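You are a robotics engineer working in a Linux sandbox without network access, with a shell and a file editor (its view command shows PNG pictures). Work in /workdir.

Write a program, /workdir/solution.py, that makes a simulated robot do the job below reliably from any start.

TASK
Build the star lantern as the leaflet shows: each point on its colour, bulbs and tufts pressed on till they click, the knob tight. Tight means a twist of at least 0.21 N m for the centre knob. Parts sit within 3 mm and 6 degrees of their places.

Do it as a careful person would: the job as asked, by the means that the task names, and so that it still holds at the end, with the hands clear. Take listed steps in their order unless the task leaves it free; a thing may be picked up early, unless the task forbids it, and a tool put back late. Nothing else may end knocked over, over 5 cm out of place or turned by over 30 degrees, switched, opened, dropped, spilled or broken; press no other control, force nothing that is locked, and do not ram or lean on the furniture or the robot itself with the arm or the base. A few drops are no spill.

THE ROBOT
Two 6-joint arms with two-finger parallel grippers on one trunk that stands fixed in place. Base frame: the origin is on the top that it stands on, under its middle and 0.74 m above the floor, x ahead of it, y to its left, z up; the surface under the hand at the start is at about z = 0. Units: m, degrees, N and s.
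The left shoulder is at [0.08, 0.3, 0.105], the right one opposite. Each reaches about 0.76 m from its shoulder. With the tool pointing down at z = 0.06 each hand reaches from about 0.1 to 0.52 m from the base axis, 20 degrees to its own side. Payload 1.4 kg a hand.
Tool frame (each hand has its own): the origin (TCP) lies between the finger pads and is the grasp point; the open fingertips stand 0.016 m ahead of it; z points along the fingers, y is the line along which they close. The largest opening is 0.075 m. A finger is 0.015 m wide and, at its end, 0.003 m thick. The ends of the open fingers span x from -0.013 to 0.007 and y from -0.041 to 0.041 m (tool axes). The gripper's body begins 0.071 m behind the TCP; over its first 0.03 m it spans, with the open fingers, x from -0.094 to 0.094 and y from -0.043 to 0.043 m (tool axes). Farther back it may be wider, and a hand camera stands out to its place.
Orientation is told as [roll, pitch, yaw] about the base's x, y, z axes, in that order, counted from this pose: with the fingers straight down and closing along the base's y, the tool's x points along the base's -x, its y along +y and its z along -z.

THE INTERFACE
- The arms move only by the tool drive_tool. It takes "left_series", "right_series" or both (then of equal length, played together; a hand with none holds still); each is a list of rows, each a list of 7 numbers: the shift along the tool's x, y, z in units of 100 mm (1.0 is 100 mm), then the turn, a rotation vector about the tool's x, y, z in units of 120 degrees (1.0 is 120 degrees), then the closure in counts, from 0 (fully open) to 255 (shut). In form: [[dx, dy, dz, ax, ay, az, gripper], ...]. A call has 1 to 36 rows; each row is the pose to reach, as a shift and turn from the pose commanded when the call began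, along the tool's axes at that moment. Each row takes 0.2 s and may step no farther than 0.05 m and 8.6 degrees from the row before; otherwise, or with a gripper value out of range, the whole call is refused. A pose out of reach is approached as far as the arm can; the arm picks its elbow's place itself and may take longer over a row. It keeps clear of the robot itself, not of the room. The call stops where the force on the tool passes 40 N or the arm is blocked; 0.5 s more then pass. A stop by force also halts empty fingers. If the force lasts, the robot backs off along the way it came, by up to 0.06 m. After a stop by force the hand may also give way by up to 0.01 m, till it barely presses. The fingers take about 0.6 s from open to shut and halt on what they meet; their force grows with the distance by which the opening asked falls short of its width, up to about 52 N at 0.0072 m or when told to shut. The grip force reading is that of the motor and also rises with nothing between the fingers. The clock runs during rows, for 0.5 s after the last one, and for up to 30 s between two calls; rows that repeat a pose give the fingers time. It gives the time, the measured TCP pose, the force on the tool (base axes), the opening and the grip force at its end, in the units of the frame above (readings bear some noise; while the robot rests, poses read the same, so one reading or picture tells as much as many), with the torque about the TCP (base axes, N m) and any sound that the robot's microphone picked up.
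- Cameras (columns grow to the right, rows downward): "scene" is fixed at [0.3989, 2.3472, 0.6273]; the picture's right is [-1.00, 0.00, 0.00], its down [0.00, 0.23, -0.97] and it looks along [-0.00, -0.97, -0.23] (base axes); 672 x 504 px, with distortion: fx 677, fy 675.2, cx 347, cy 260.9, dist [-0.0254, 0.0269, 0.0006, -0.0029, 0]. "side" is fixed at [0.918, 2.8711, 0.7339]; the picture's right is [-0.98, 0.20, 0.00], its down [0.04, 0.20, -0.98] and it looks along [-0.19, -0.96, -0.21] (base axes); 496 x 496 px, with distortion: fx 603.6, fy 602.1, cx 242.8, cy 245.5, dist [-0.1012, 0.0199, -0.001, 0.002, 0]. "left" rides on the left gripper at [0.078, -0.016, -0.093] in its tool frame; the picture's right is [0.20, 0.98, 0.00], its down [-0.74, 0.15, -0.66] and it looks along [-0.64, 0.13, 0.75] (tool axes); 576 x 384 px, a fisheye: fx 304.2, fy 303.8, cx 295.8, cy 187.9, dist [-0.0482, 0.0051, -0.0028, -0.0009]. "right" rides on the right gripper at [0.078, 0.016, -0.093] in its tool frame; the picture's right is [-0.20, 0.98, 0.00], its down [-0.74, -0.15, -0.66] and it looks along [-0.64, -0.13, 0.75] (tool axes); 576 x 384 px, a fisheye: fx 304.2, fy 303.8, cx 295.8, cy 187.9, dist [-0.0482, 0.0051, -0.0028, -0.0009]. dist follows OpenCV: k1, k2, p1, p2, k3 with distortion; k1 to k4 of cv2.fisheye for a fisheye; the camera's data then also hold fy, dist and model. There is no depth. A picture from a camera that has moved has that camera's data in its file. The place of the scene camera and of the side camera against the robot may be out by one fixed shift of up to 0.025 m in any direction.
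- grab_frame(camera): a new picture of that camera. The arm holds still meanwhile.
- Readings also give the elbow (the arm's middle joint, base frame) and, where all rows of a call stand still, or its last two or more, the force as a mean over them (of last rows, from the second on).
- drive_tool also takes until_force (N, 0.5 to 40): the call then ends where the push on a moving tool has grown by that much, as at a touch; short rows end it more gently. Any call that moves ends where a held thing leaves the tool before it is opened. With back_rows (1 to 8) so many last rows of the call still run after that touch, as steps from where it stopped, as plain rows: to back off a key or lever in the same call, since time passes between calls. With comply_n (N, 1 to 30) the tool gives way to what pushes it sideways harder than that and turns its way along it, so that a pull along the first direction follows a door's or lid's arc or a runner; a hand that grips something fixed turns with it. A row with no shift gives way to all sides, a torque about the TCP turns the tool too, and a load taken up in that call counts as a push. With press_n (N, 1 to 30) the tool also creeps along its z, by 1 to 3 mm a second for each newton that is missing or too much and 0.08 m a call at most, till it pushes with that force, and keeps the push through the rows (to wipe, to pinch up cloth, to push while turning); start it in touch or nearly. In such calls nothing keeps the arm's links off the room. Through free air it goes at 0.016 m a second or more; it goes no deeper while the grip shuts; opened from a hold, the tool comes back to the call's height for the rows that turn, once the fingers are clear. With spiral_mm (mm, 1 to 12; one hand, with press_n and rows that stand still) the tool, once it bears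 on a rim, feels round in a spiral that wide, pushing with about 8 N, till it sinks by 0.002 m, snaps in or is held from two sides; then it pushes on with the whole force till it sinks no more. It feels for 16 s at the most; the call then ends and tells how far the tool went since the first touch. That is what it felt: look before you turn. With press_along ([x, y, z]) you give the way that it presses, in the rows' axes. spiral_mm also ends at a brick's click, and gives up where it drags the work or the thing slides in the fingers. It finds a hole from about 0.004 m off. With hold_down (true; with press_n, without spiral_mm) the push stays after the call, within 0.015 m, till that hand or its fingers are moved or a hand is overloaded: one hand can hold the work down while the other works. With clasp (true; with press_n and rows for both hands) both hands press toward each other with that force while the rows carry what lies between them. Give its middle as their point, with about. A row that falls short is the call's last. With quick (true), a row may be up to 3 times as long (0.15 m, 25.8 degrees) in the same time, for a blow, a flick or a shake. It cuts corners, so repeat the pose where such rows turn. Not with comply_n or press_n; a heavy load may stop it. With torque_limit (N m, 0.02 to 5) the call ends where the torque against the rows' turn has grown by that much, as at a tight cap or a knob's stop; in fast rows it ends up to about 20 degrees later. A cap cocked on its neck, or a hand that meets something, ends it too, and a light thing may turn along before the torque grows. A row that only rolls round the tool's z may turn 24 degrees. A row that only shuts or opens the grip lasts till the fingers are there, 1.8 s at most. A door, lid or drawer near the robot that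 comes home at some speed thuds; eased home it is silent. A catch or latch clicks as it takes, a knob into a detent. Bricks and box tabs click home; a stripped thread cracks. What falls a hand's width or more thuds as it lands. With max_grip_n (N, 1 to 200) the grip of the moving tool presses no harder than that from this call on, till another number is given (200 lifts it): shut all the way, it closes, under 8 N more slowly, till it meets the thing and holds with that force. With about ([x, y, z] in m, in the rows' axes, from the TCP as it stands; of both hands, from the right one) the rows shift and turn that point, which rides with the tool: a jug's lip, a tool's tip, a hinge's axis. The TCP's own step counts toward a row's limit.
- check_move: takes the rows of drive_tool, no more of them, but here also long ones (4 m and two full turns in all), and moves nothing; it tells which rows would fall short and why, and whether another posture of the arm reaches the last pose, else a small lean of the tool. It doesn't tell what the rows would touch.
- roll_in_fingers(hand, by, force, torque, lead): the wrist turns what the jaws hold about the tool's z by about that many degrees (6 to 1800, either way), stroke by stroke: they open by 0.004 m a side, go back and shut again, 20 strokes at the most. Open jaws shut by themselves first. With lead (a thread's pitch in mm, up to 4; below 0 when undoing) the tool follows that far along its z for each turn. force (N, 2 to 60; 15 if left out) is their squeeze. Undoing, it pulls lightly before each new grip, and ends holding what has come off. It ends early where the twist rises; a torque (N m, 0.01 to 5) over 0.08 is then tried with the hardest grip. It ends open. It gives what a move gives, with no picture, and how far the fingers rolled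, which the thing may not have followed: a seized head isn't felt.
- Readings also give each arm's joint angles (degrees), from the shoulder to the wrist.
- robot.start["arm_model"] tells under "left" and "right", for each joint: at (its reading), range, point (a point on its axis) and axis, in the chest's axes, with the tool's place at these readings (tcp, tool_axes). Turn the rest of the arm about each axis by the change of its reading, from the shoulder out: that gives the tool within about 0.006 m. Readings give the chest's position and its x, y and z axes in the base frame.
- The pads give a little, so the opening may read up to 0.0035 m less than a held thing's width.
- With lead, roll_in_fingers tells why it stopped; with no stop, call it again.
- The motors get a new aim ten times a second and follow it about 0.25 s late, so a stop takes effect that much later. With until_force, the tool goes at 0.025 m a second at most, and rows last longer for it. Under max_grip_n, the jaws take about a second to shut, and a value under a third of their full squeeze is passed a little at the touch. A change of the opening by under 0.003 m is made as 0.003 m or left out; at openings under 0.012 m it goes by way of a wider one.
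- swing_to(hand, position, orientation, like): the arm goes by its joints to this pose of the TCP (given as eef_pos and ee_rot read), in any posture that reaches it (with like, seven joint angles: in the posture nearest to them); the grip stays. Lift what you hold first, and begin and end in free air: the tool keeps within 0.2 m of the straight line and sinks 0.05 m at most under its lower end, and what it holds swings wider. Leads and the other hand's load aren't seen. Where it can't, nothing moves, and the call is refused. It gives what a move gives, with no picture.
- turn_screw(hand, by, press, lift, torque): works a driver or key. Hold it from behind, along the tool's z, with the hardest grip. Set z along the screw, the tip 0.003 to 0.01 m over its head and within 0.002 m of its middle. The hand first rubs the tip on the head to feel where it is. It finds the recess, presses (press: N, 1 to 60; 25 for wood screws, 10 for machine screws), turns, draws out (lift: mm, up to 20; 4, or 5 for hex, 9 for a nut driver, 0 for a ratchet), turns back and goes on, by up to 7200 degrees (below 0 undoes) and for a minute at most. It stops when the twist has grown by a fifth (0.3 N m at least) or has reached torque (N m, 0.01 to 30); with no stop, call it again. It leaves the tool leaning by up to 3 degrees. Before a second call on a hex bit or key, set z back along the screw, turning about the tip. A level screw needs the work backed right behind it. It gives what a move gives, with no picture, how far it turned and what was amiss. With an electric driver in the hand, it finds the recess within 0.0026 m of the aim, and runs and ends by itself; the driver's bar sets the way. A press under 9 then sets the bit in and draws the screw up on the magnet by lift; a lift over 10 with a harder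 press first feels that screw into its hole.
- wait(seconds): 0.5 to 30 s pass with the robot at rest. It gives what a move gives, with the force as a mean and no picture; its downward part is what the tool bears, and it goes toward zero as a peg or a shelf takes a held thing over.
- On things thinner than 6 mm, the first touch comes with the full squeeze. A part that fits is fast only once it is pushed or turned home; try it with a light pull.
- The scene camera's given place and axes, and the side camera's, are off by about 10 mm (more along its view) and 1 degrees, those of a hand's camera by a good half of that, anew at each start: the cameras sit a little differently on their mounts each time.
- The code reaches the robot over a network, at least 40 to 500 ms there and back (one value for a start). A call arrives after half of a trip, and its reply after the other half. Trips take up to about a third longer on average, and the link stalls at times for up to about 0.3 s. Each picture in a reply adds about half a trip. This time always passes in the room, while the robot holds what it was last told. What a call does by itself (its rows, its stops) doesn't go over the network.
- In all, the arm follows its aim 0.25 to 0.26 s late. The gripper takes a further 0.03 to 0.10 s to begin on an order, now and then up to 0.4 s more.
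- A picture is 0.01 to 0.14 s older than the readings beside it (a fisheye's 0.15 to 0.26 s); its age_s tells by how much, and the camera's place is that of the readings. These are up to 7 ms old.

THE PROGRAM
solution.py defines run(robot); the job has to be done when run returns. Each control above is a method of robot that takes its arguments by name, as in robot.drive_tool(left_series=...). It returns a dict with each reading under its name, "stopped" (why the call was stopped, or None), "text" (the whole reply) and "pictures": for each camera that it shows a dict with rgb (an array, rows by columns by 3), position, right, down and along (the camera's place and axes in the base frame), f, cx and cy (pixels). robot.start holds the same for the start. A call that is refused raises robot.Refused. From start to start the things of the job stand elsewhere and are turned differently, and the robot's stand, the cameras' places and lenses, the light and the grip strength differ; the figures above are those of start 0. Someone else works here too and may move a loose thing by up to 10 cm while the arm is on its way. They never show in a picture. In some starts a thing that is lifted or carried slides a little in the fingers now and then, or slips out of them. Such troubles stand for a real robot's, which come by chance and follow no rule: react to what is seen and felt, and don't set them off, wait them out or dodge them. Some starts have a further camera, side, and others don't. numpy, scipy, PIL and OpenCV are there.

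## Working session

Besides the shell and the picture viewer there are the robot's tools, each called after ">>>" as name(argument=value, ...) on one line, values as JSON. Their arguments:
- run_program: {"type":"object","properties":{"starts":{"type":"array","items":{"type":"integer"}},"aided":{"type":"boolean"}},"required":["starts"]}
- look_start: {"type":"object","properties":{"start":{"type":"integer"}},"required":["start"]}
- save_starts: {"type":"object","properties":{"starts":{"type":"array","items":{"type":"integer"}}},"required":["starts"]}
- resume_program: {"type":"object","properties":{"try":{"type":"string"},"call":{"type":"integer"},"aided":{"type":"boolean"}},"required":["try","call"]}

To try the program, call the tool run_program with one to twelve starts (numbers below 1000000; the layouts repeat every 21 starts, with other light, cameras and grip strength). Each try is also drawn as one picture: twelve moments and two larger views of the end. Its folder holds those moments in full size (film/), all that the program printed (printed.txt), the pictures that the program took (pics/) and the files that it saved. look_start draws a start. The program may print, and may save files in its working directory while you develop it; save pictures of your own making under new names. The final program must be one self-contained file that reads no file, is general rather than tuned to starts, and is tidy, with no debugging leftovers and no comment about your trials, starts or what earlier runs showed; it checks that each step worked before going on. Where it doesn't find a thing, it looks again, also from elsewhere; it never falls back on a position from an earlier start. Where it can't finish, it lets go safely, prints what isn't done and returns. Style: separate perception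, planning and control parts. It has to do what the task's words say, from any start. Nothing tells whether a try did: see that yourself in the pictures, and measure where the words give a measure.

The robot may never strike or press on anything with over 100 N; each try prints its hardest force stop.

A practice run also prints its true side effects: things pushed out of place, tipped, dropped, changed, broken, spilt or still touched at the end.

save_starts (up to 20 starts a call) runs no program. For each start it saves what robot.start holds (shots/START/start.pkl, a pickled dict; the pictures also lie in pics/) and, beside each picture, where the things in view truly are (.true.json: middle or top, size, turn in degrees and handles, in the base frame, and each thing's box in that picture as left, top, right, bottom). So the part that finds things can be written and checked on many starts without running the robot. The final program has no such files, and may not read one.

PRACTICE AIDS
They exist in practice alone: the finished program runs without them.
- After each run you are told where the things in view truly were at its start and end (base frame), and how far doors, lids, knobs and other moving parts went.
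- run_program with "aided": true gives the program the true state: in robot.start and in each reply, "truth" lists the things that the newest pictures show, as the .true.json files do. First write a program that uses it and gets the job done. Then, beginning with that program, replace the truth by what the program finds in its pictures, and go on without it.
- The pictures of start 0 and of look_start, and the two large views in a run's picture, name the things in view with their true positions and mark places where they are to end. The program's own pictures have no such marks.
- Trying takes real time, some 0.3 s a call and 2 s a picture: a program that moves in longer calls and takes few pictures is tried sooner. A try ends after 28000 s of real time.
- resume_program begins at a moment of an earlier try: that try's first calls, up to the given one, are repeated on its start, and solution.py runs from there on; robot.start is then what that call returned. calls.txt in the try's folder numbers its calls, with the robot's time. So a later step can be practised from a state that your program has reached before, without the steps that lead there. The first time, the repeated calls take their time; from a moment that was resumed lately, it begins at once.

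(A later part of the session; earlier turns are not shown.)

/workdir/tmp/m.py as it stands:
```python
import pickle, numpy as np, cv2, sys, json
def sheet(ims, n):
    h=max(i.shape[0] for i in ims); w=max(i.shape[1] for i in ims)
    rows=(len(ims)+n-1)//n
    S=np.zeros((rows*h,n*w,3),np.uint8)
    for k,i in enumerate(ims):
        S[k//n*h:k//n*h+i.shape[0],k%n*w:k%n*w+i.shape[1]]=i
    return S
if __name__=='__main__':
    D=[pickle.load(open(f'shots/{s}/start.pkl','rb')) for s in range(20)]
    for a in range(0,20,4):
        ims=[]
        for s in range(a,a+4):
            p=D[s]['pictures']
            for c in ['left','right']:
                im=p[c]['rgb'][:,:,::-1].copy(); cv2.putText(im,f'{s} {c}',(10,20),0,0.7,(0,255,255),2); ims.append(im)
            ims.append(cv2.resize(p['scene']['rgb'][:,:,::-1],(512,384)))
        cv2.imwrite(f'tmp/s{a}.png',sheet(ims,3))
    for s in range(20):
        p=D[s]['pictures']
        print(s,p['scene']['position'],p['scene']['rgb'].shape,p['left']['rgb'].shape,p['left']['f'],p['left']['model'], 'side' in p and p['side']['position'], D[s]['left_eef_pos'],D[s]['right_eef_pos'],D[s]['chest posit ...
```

View /workdir/tmp/s0.png

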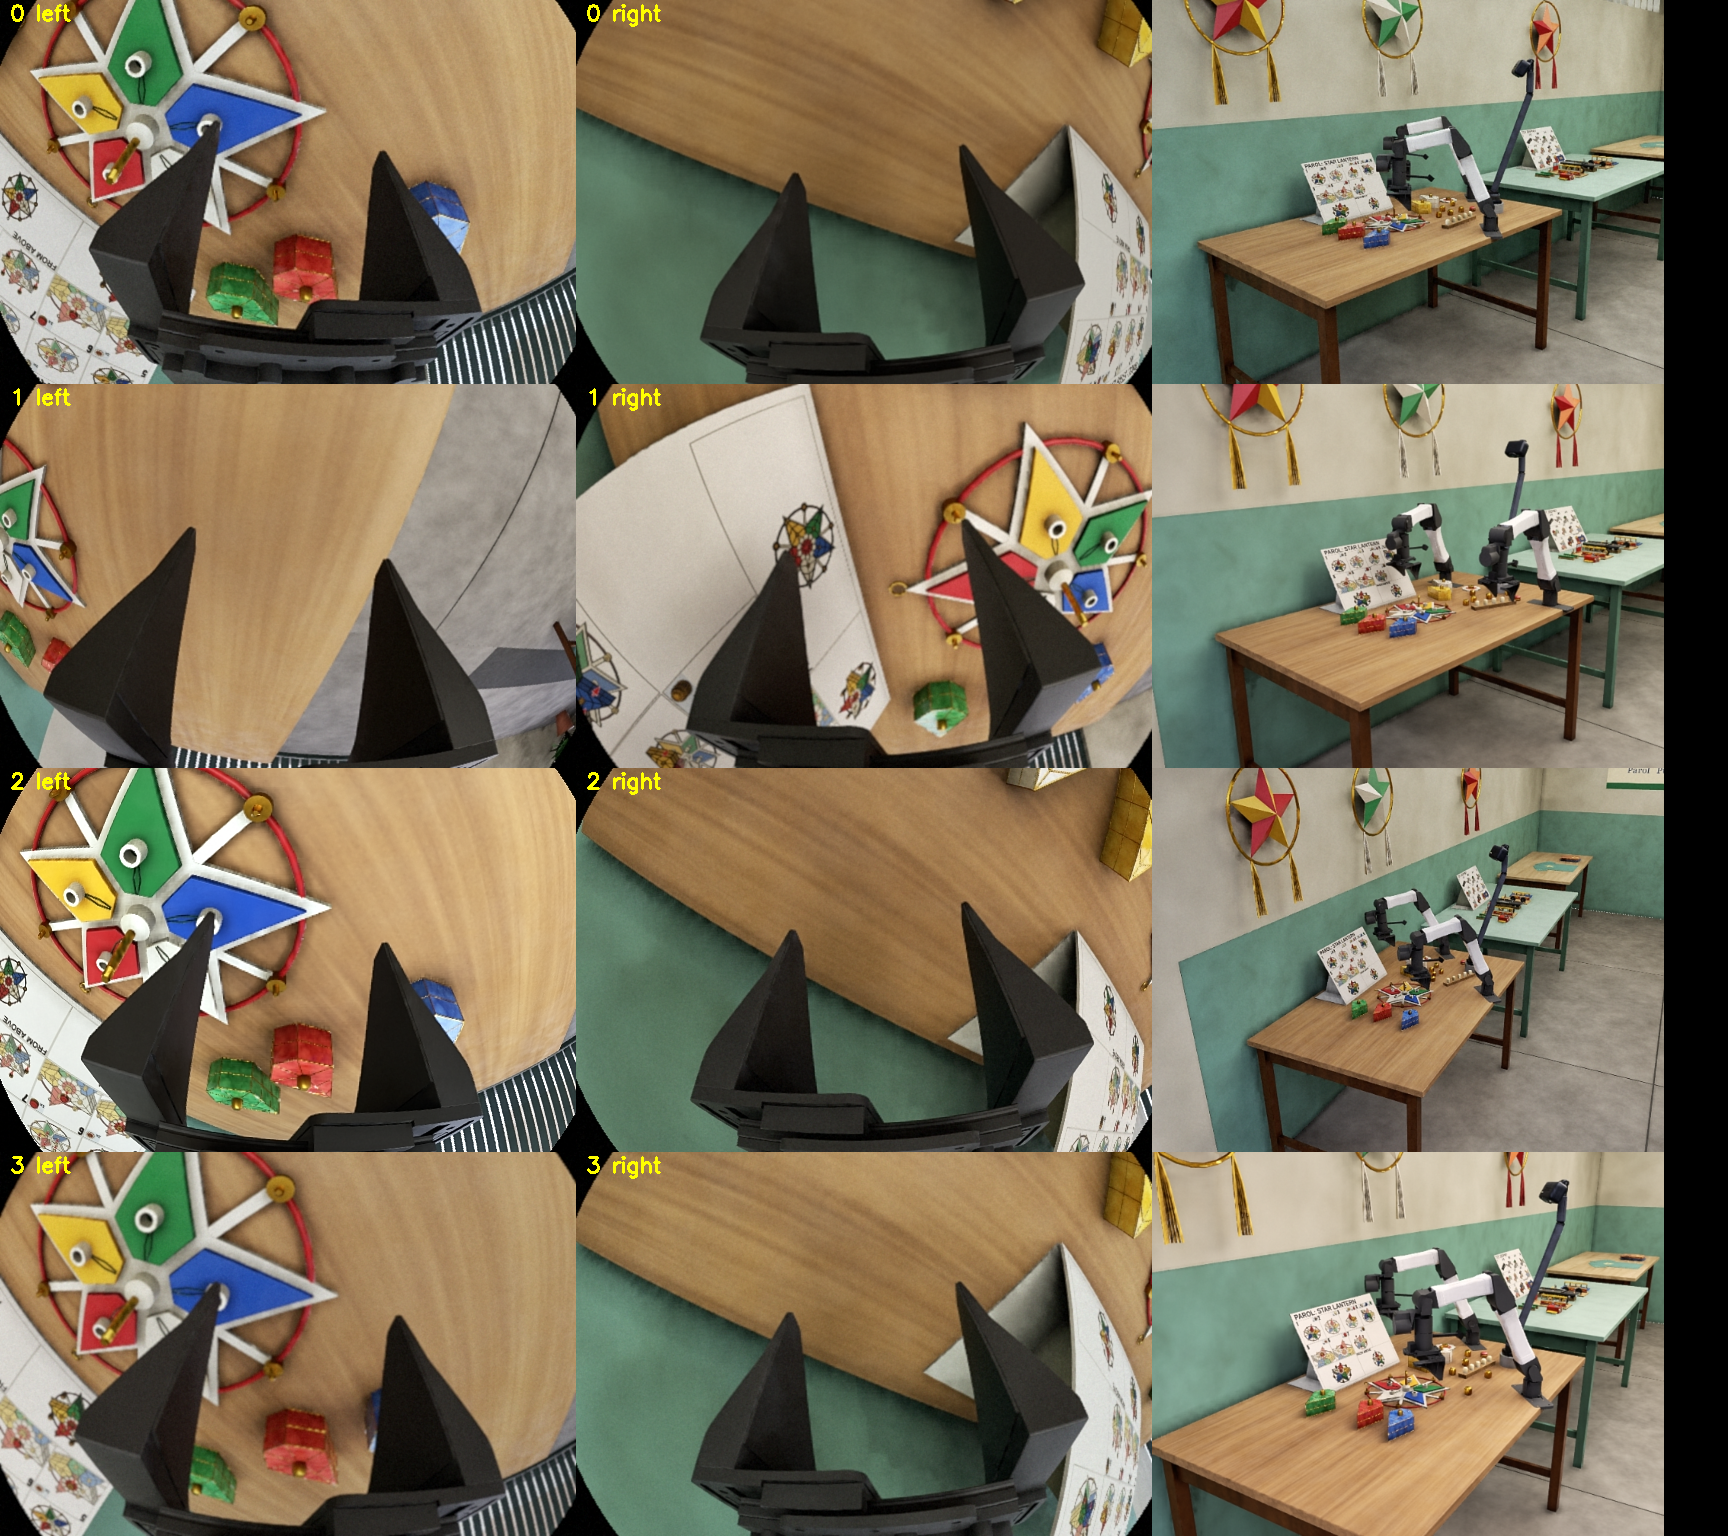

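View /workdir/tmp/s4.png

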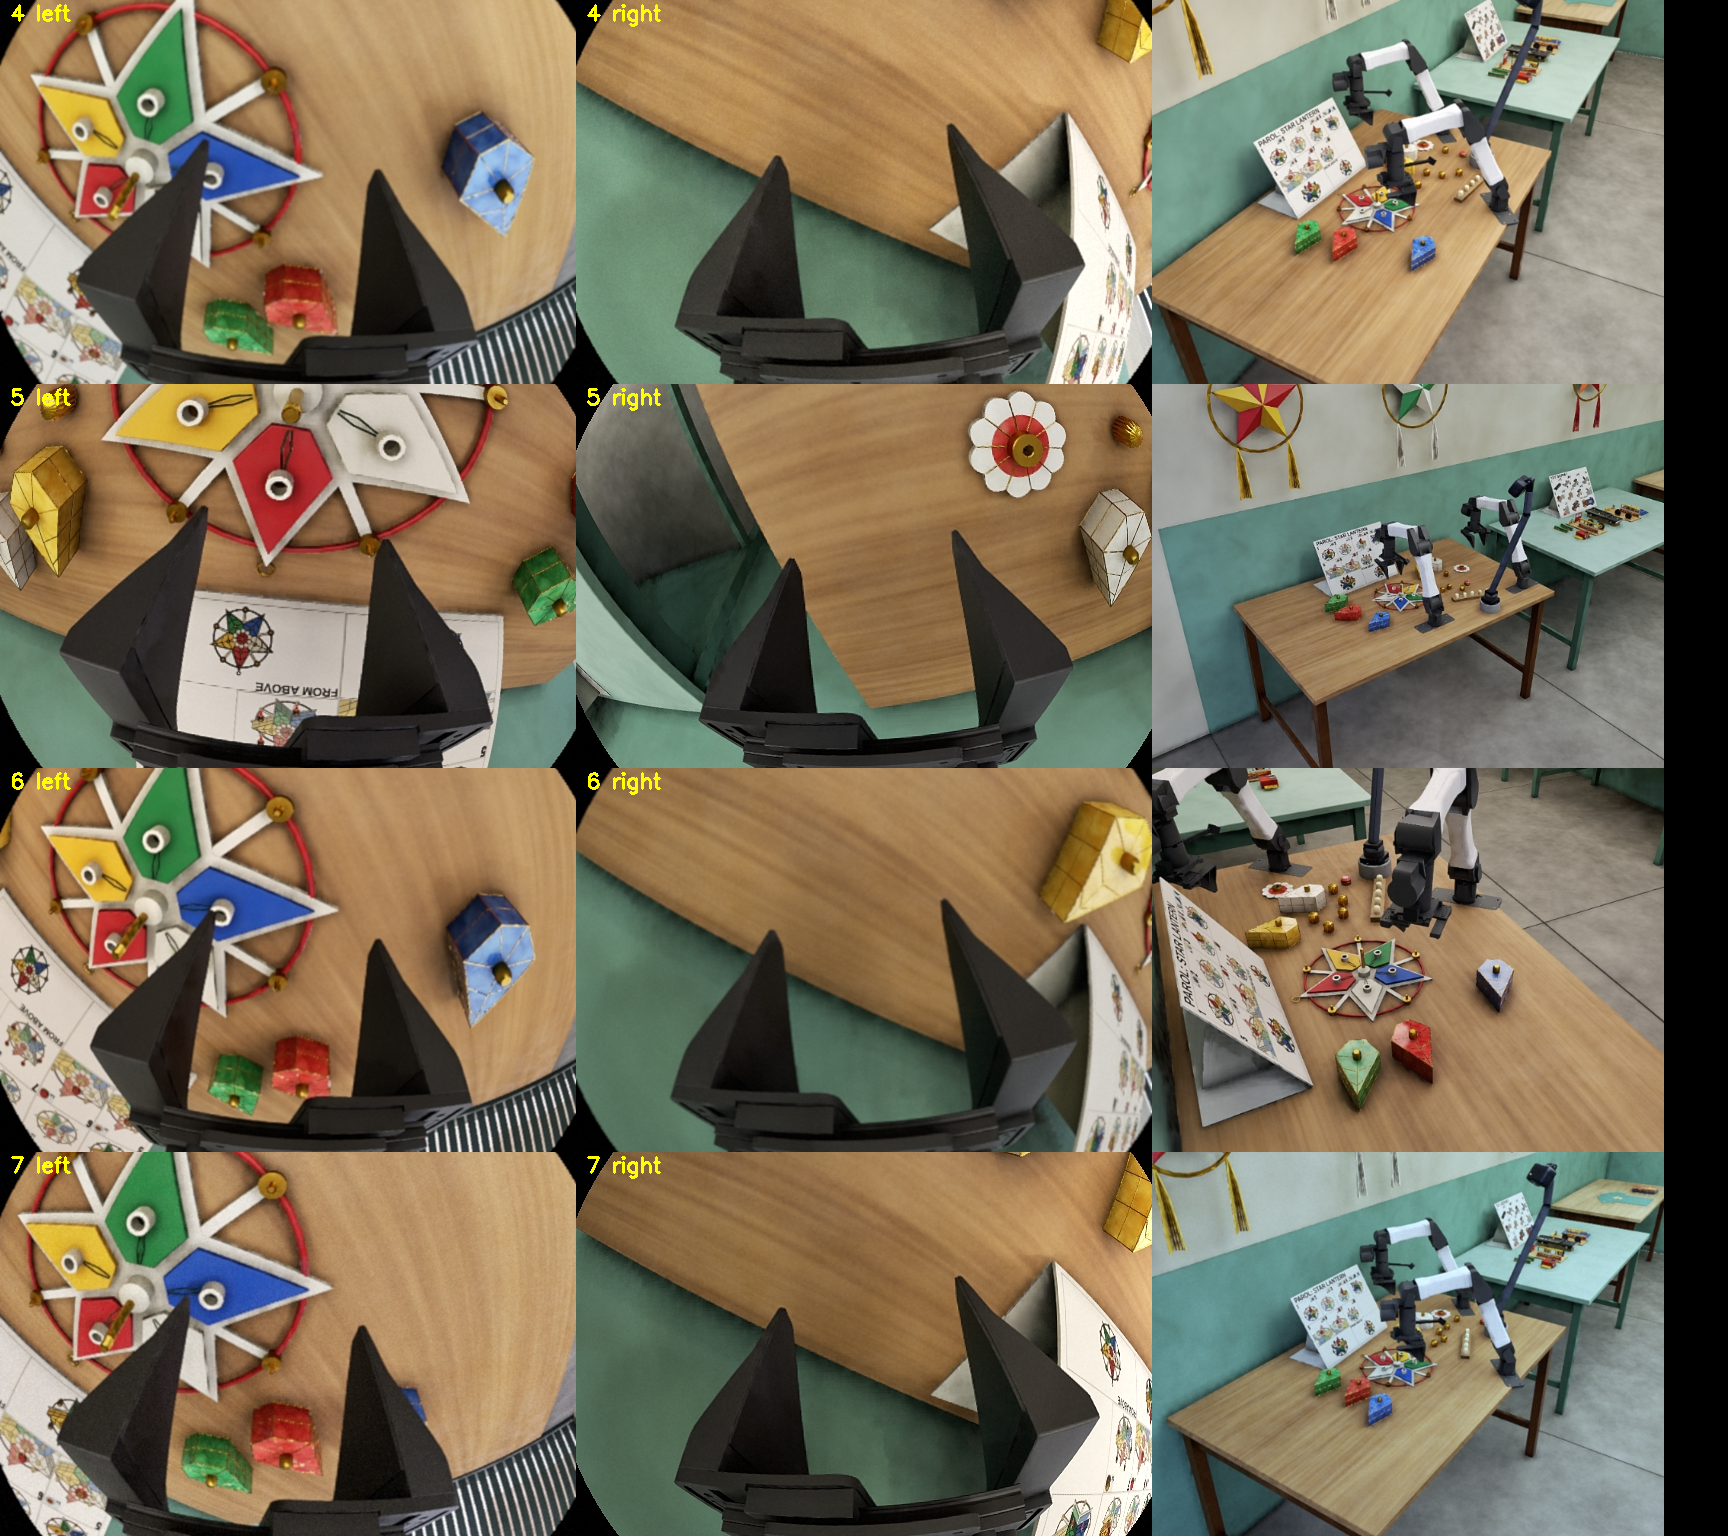

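View /workdir/tmp/s16.png

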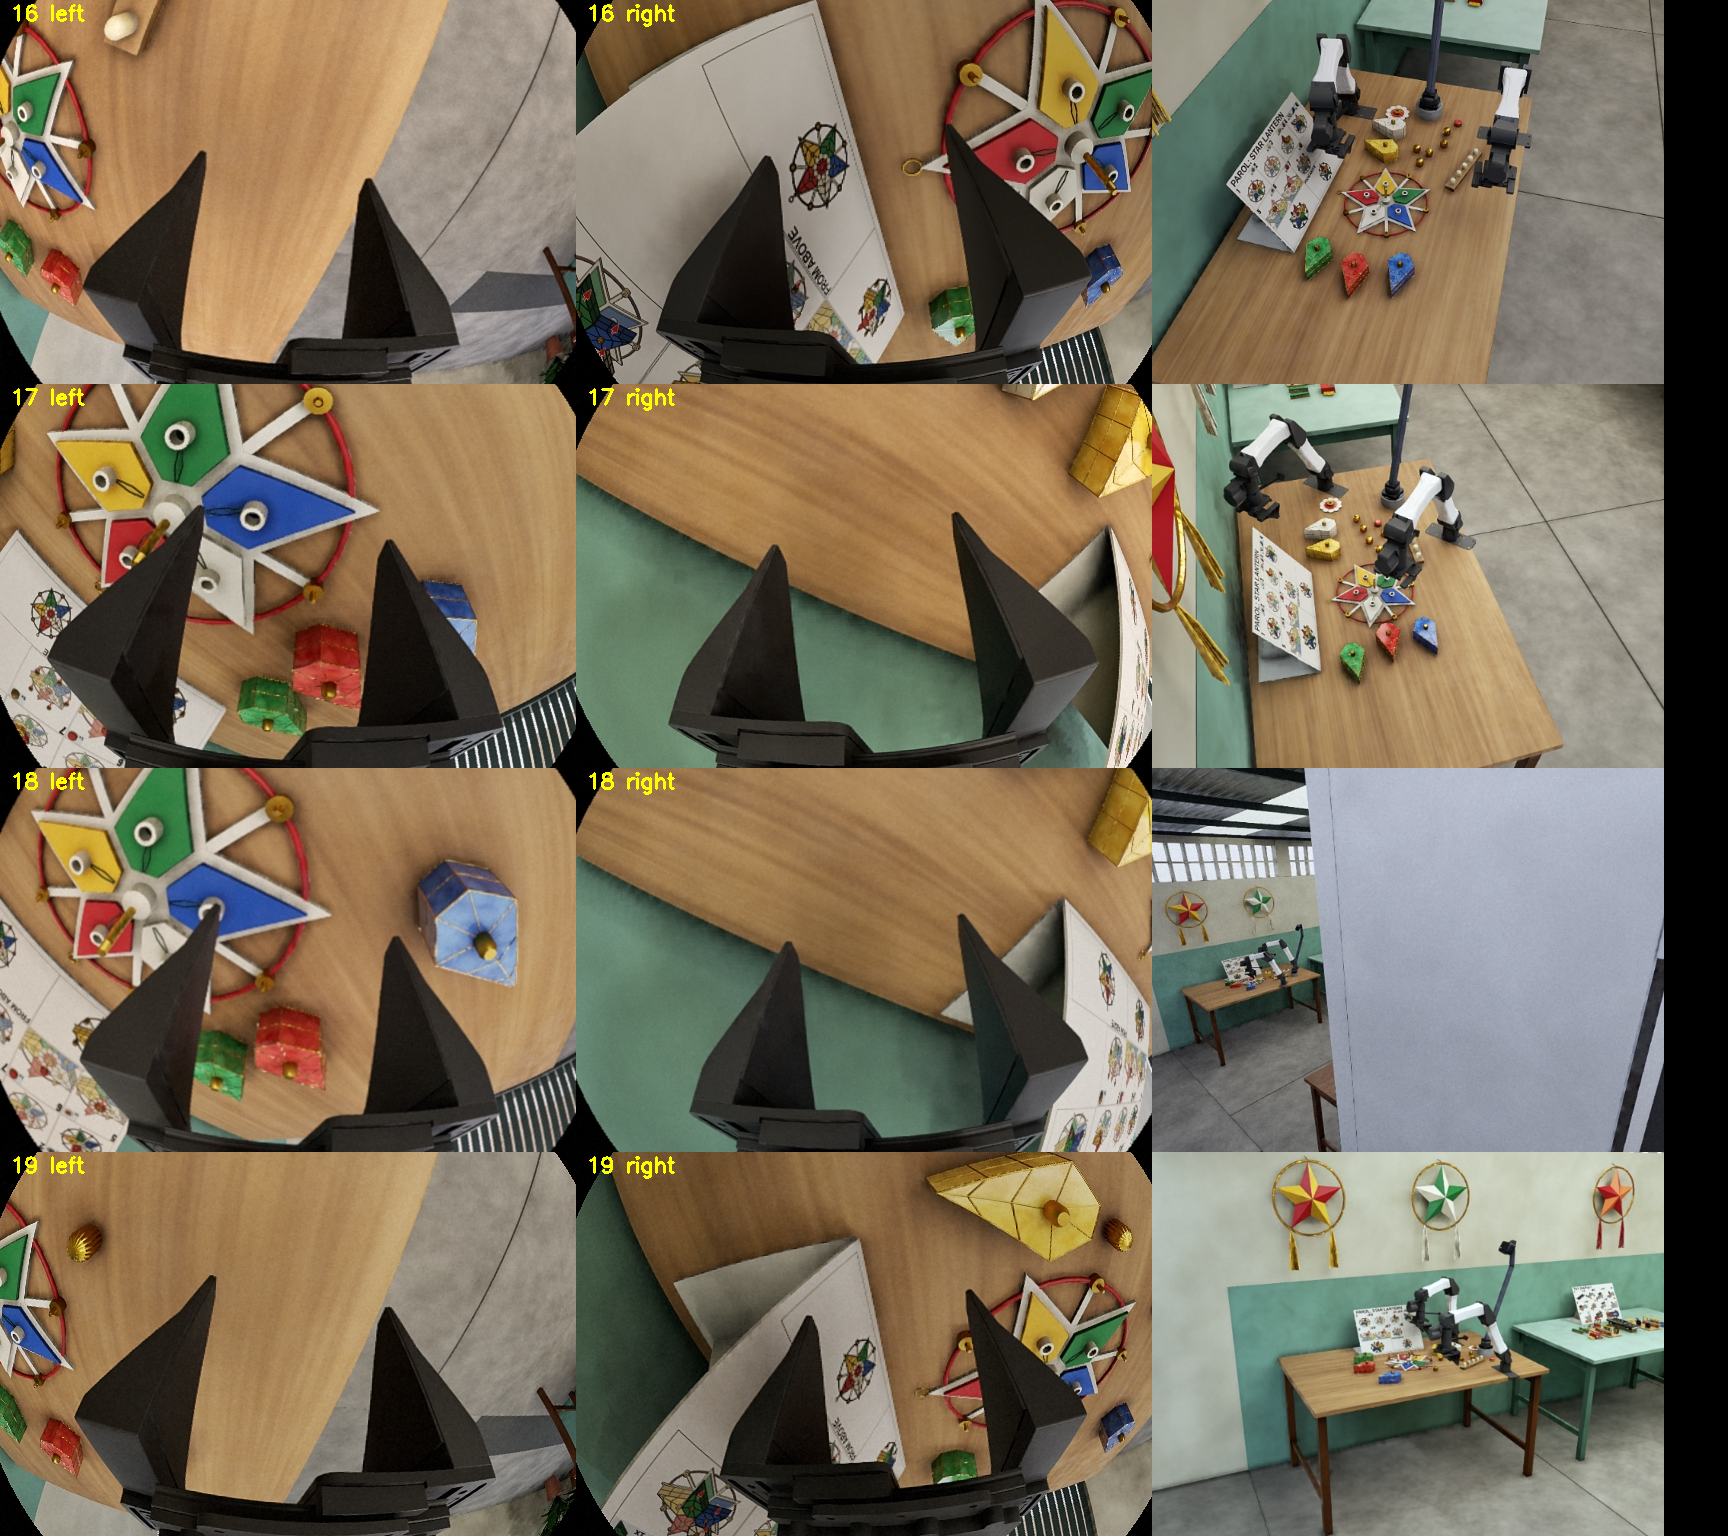

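>>> save_starts(starts=[20,21,22])

```text
shots/20: start.pkl, pics/000_scene.true.json, pics/000_right.true.json, pics/000_left.true.json, pics/000_side.true.json
shots/21: start.pkl, pics/000_scene.true.json, pics/000_right.true.json, pics/000_left.true.json, pics/000_side.true.json
shots/22: start.pkl, pics/000_scene.true.json, pics/000_right.true.json, pics/000_left.true.json, pics/000_side.true.json
```

```bash
cd /workdir; python3 -c "import matplotlib; print(matplotlib.__version__)"; pip list 2>/dev/null; which gcc g++ cc; cat > tmp/lay.py <<'E'
import json, numpy as np, cv2, sys
sys.path.insert(0,'tmp')
from m import sheet
def things(s):
    T={}
    for c in ['scene','side','left','right']:
        try: d=json.load(open(f'/workdir/shots/{s}/pics/000_{c}.true.json'))
        except: continue
        for t in d['things']: T[(t['name'],tuple(t['centre']))]=t
    return list(T.values())
if __name__=='__main__':
  ims=[]
  for s in range(21):
    im=np.full((330,380,3),120,np.uint8)
    def P(x,y): return (int(190+50-y*330),int(300-x*330))
    for sy in(.3,-.3):
        cv2.circle(im,P(0.06,sy),10,(0,0,0),-1); cv2.circle(im,P(0.08,sy),int(.55*330),(90,90,90),1)
    cv2.circle(im,P(0,0),8,(0,0,0),-1)
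    for t in things(s):
        x,y,_=t['centre'];n=t['name']
        col={'red':(0,0,255),'yel':(0,255,255),'gre':(0,200,0),'blu':(255,0,0),'whi':(255,255,255),'sta':(200,200,200),'lan':(200,255,255),'tin':(0,160,220),'cen':(200,0,255)}.get(n[:3],(0,0,0))
        r=int(t['size'][0]/2*330)
        if 'point' in n: r=int(0.035*330)
        cv2.circle(im,P(x,y),r,col,1 if n=='star frame' else -1)
        a=np.radians(t['yaw'])
        if 'star' in n: cv2.line(im,P(x,y),P(x+.07*np.cos(a),y+.07*np.sin(a)),col,2)
    cv2.putText(im,str(s),(5,20),0,.7,(0,0,0),2); cv2.rectangle(im,(0,0),(379,329),(0,0,0))
    ims.append(im)
    print(s,[(t['name'][:3],t['centre'][:2],t['yaw']) for t in things(s) if 'star' in t['name'] or 'cen' in t['name']])
  cv2.imwrite('tmp/lay.png',sheet(ims,5))
E
python3 tmp/lay.py
```

```text
0 [('sta', [0.471, 0.162], -129.0), ('red', [0.639, 0.358], 45.0), ('yel', [0.35, -0.033], -42.0), ('gre', [0.718, 0.282], 49.0), ('blu', [0.531, 0.47], 47.0), ('whi', [0.303, -0.145], -48.0), ('cen', [0.194, -0.241], -152.0)]
1 [('sta', [0.51, -0.065], -179.0), ('red', [0.786, -0.045], 0.0), ('yel', [0.284, -0.149], -86.0), ('gre', [0.765, -0.179], 1.0), ('blu', [0.741, 0.077], 0.0), ('whi', [0.179, -0.225], -96.0), ('cen', [0.066, -0.129], 170.0), ('cen', [0.09, 0.152], 149.0)]
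2 [('sta', [0.475, 0.17], -130.0), ('red', [0.644, 0.362], 40.0), ('yel', [0.36, -0.051], -39.0), ('gre', [0.744, 0.295], 54.0), ('blu', [0.546, 0.474], 44.0), ('whi', [0.299, -0.149], -41.0), ('cen', [0.217, -0.249], -120.0)]
3 [('sta', [0.477, 0.171], -131.0), ('red', [0.636, 0.372], 54.0), ('yel', [0.356, -0.035], -34.0), ('gre', [0.773, 0.258], 47.0), ('blu', [0.562, 0.464], 54.0), ('whi', [0.279, -0.119], -42.0), ('cen', [0.2, -0.263], -104.0)]
4 [('sta', [0.489, 0.174], -137.0), ('red', [0.648, 0.372], 53.0), ('yel', [0.339, -0.039], -41.0), ('gre', [0.755, 0.302], 54.0), ('blu', [0.421, 0.486], 47.0), ('whi', [0.294, -0.148], -43.0), ('cen', [0.185, -0.205], -138.0)]
5 [('sta', [0.36, 0.282], -91.0), ('red', [0.341, 0.603], 78.0), ('yel', [0.466, 0.063], -3.0), ('gre', [0.456, 0.603], 98.0), ('blu', [0.195, 0.527], 103.0), ('whi', [0.518, -0.057], 2.0), ('cen', [0.397, -0.169], -98.0)]
6 [('sta', [0.472, 0.172], -131.0), ('red', [0.666, 0.378], 45.0), ('yel', [0.417, -0.093], -50.0), ('gre', [0.75, 0.296], 25.0), ('blu', [0.43, 0.474], 20.0), ('whi', [0.247, -0.11], -45.0), ('cen', [0.194, -0.224], -128.0)]
7 [('sta', [0.466, 0.185], -132.0), ('red', [0.636, 0.367], 49.0), ('yel', [0.379, -0.041], -50.0), ('gre', [0.734, 0.285], 50.0), ('blu', [0.578, 0.484], 56.0), ('whi', [0.304, -0.154], -42.0), ('cen', [0.185, -0.232], -120.0)]
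8 [('sta', [0.442, 0.188], -129.0), ('red', [0.619, 0.359], 48.0), ('yel', [0.375, -0.062], -48.0), ('gre', [0.735, 0.283], 38.0), ('blu', [0.561, 0.456], 49.0), ('whi', [0.349, -0.181], -50.0), ('cen', [0.171, -0.242], -115.0)]
9 [('sta', [0.536, -0.028], 177.0), ('red', [0.791, 0.003], 4.0), ('yel', [0.321, -0.068], -93.0), ('gre', [0.789, -0.109], 4.0), ('blu', [0.781, 0.17], -15.0), ('whi', [0.203, -0.065], -81.0), ('cen', [0.078, -0.133], 175.0)]
10 [('sta', [0.292, 0.361], -85.0), ('red', [0.295, 0.608], 95.0), ('yel', [0.389, 0.116], -10.0), ('gre', [0.436, 0.617], 87.0), ('blu', [0.188, 0.663], 97.0), ('whi', [0.424, -0.004], -3.0), ('cen', [0.404, -0.122], -119.0), ('cen', [0.184, 0.017], -92.0)]
11 [('sta', [0.482, 0.143], -137.0), ('red', [0.658, 0.405], 41.0), ('yel', [0.391, -0.08], -46.0), ('gre', [0.741, 0.308], 26.0), ('blu', [0.39, 0.41], 63.0), ('whi', [0.285, -0.145], -42.0), ('cen', [0.178, -0.211], -137.0)]
12 [('sta', [0.477, 0.145], -131.0), ('red', [0.649, 0.384], 42.0), ('yel', [0.355, -0.054], -41.0), ('gre', [0.727, 0.279], 28.0), ('blu', [0.431, 0.434], 56.0), ('whi', [0.337, -0.203], -63.0), ('cen', [0.185, -0.153], -137.0)]
13 [('sta', [0.43, 0.185], -135.0), ('red', [0.627, 0.355], 50.0), ('yel', [0.41, -0.091], -48.0), ('gre', [0.728, 0.297], 50.0), ('blu', [0.525, 0.491], 31.0), ('whi', [0.275, -0.119], -53.0), ('cen', [0.169, -0.229], -138.0)]
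14 [('sta', [0.298, 0.363], -91.0), ('red', [0.29, 0.613], 96.0), ('yel', [0.389, 0.147], -1.0), ('gre', [0.458, 0.635], 69.0), ('blu', [0.171, 0.614], 103.0), ('whi', [0.356, 0.019], 0.0), ('cen', [0.406, -0.125], -73.0)]
15 [('sta', [0.481, 0.167], -138.0), ('red', [0.634, 0.386], 45.0), ('yel', [0.353, -0.049], -45.0), ('gre', [0.731, 0.309], 24.0), ('blu', [0.569, 0.481], 30.0), ('whi', [0.358, -0.207], -55.0), ('cen', [0.215, -0.124], -122.0)]
16 [('sta', [0.482, -0.041], 179.0), ('red', [0.789, -0.043], 5.0), ('yel', [0.265, -0.116], -98.0), ('gre', [0.761, -0.168], -3.0), ('blu', [0.757, 0.083], -2.0), ('whi', [0.146, -0.122], -91.0), ('cen', [0.038, -0.117], 169.0)]
17 [('sta', [0.453, 0.193], -136.0), ('red', [0.618, 0.364], 42.0), ('yel', [0.392, -0.067], -52.0), ('gre', [0.739, 0.31], 46.0), ('blu', [0.534, 0.46], 56.0), ('whi', [0.308, -0.142], -40.0), ('cen', [0.151, -0.208], -161.0)]
18 [('sta', [0.474, 0.164], -135.0), ('red', [0.623, 0.349], 47.0), ('yel', [0.373, -0.058], -50.0), ('gre', [0.707, 0.268], 28.0), ('blu', [0.41, 0.441], 68.0), ('whi', [0.295, -0.143], -58.0), ('cen', [0.174, -0.245], -159.0)]
19 [('sta', [0.501, -0.072], -178.0), ('red', [0.8, -0.033], 5.0), ('yel', [0.273, -0.143], -101.0), ('gre', [0.752, -0.177], 12.0), ('blu', [0.729, 0.172], 2.0), ('whi', [0.153, -0.136], -98.0), ('cen', [-0.001, -0.12], -160.0)]
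20 [('sta', [0.456, 0.14], -135.0), ('red', [0.62, 0.336], 48.0), ('yel', [0.335, -0.066], -54.0), ('gre', [0.691, 0.242], 26.0), ('blu', [0.514, 0.439], 24.0), ('whi', [0.264, -0.148], -41.0), ('cen', [0.193, -0.279], -156.0)]Traceback (most recent call last):
  File "<string>", line 1, in <module>
    import matplotlib; print(matplotlib.__version__)
    ^^^^^^^^^^^^^^^^^
ModuleNotFoundError: No module named 'matplotlib'
which: no gcc in (/usr/local/sbin:/usr/local/bin:/usr/sbin:/usr/bin:/sbin:/bin)
which: no g++ in (/usr/local/sbin:/usr/local/bin:/usr/sbin:/usr/bin:/sbin:/bin)
which: no cc in (/usr/local/sbin:/usr/local/bin:/usr/sbin:/usr/bin:/sbin:/bin)
```

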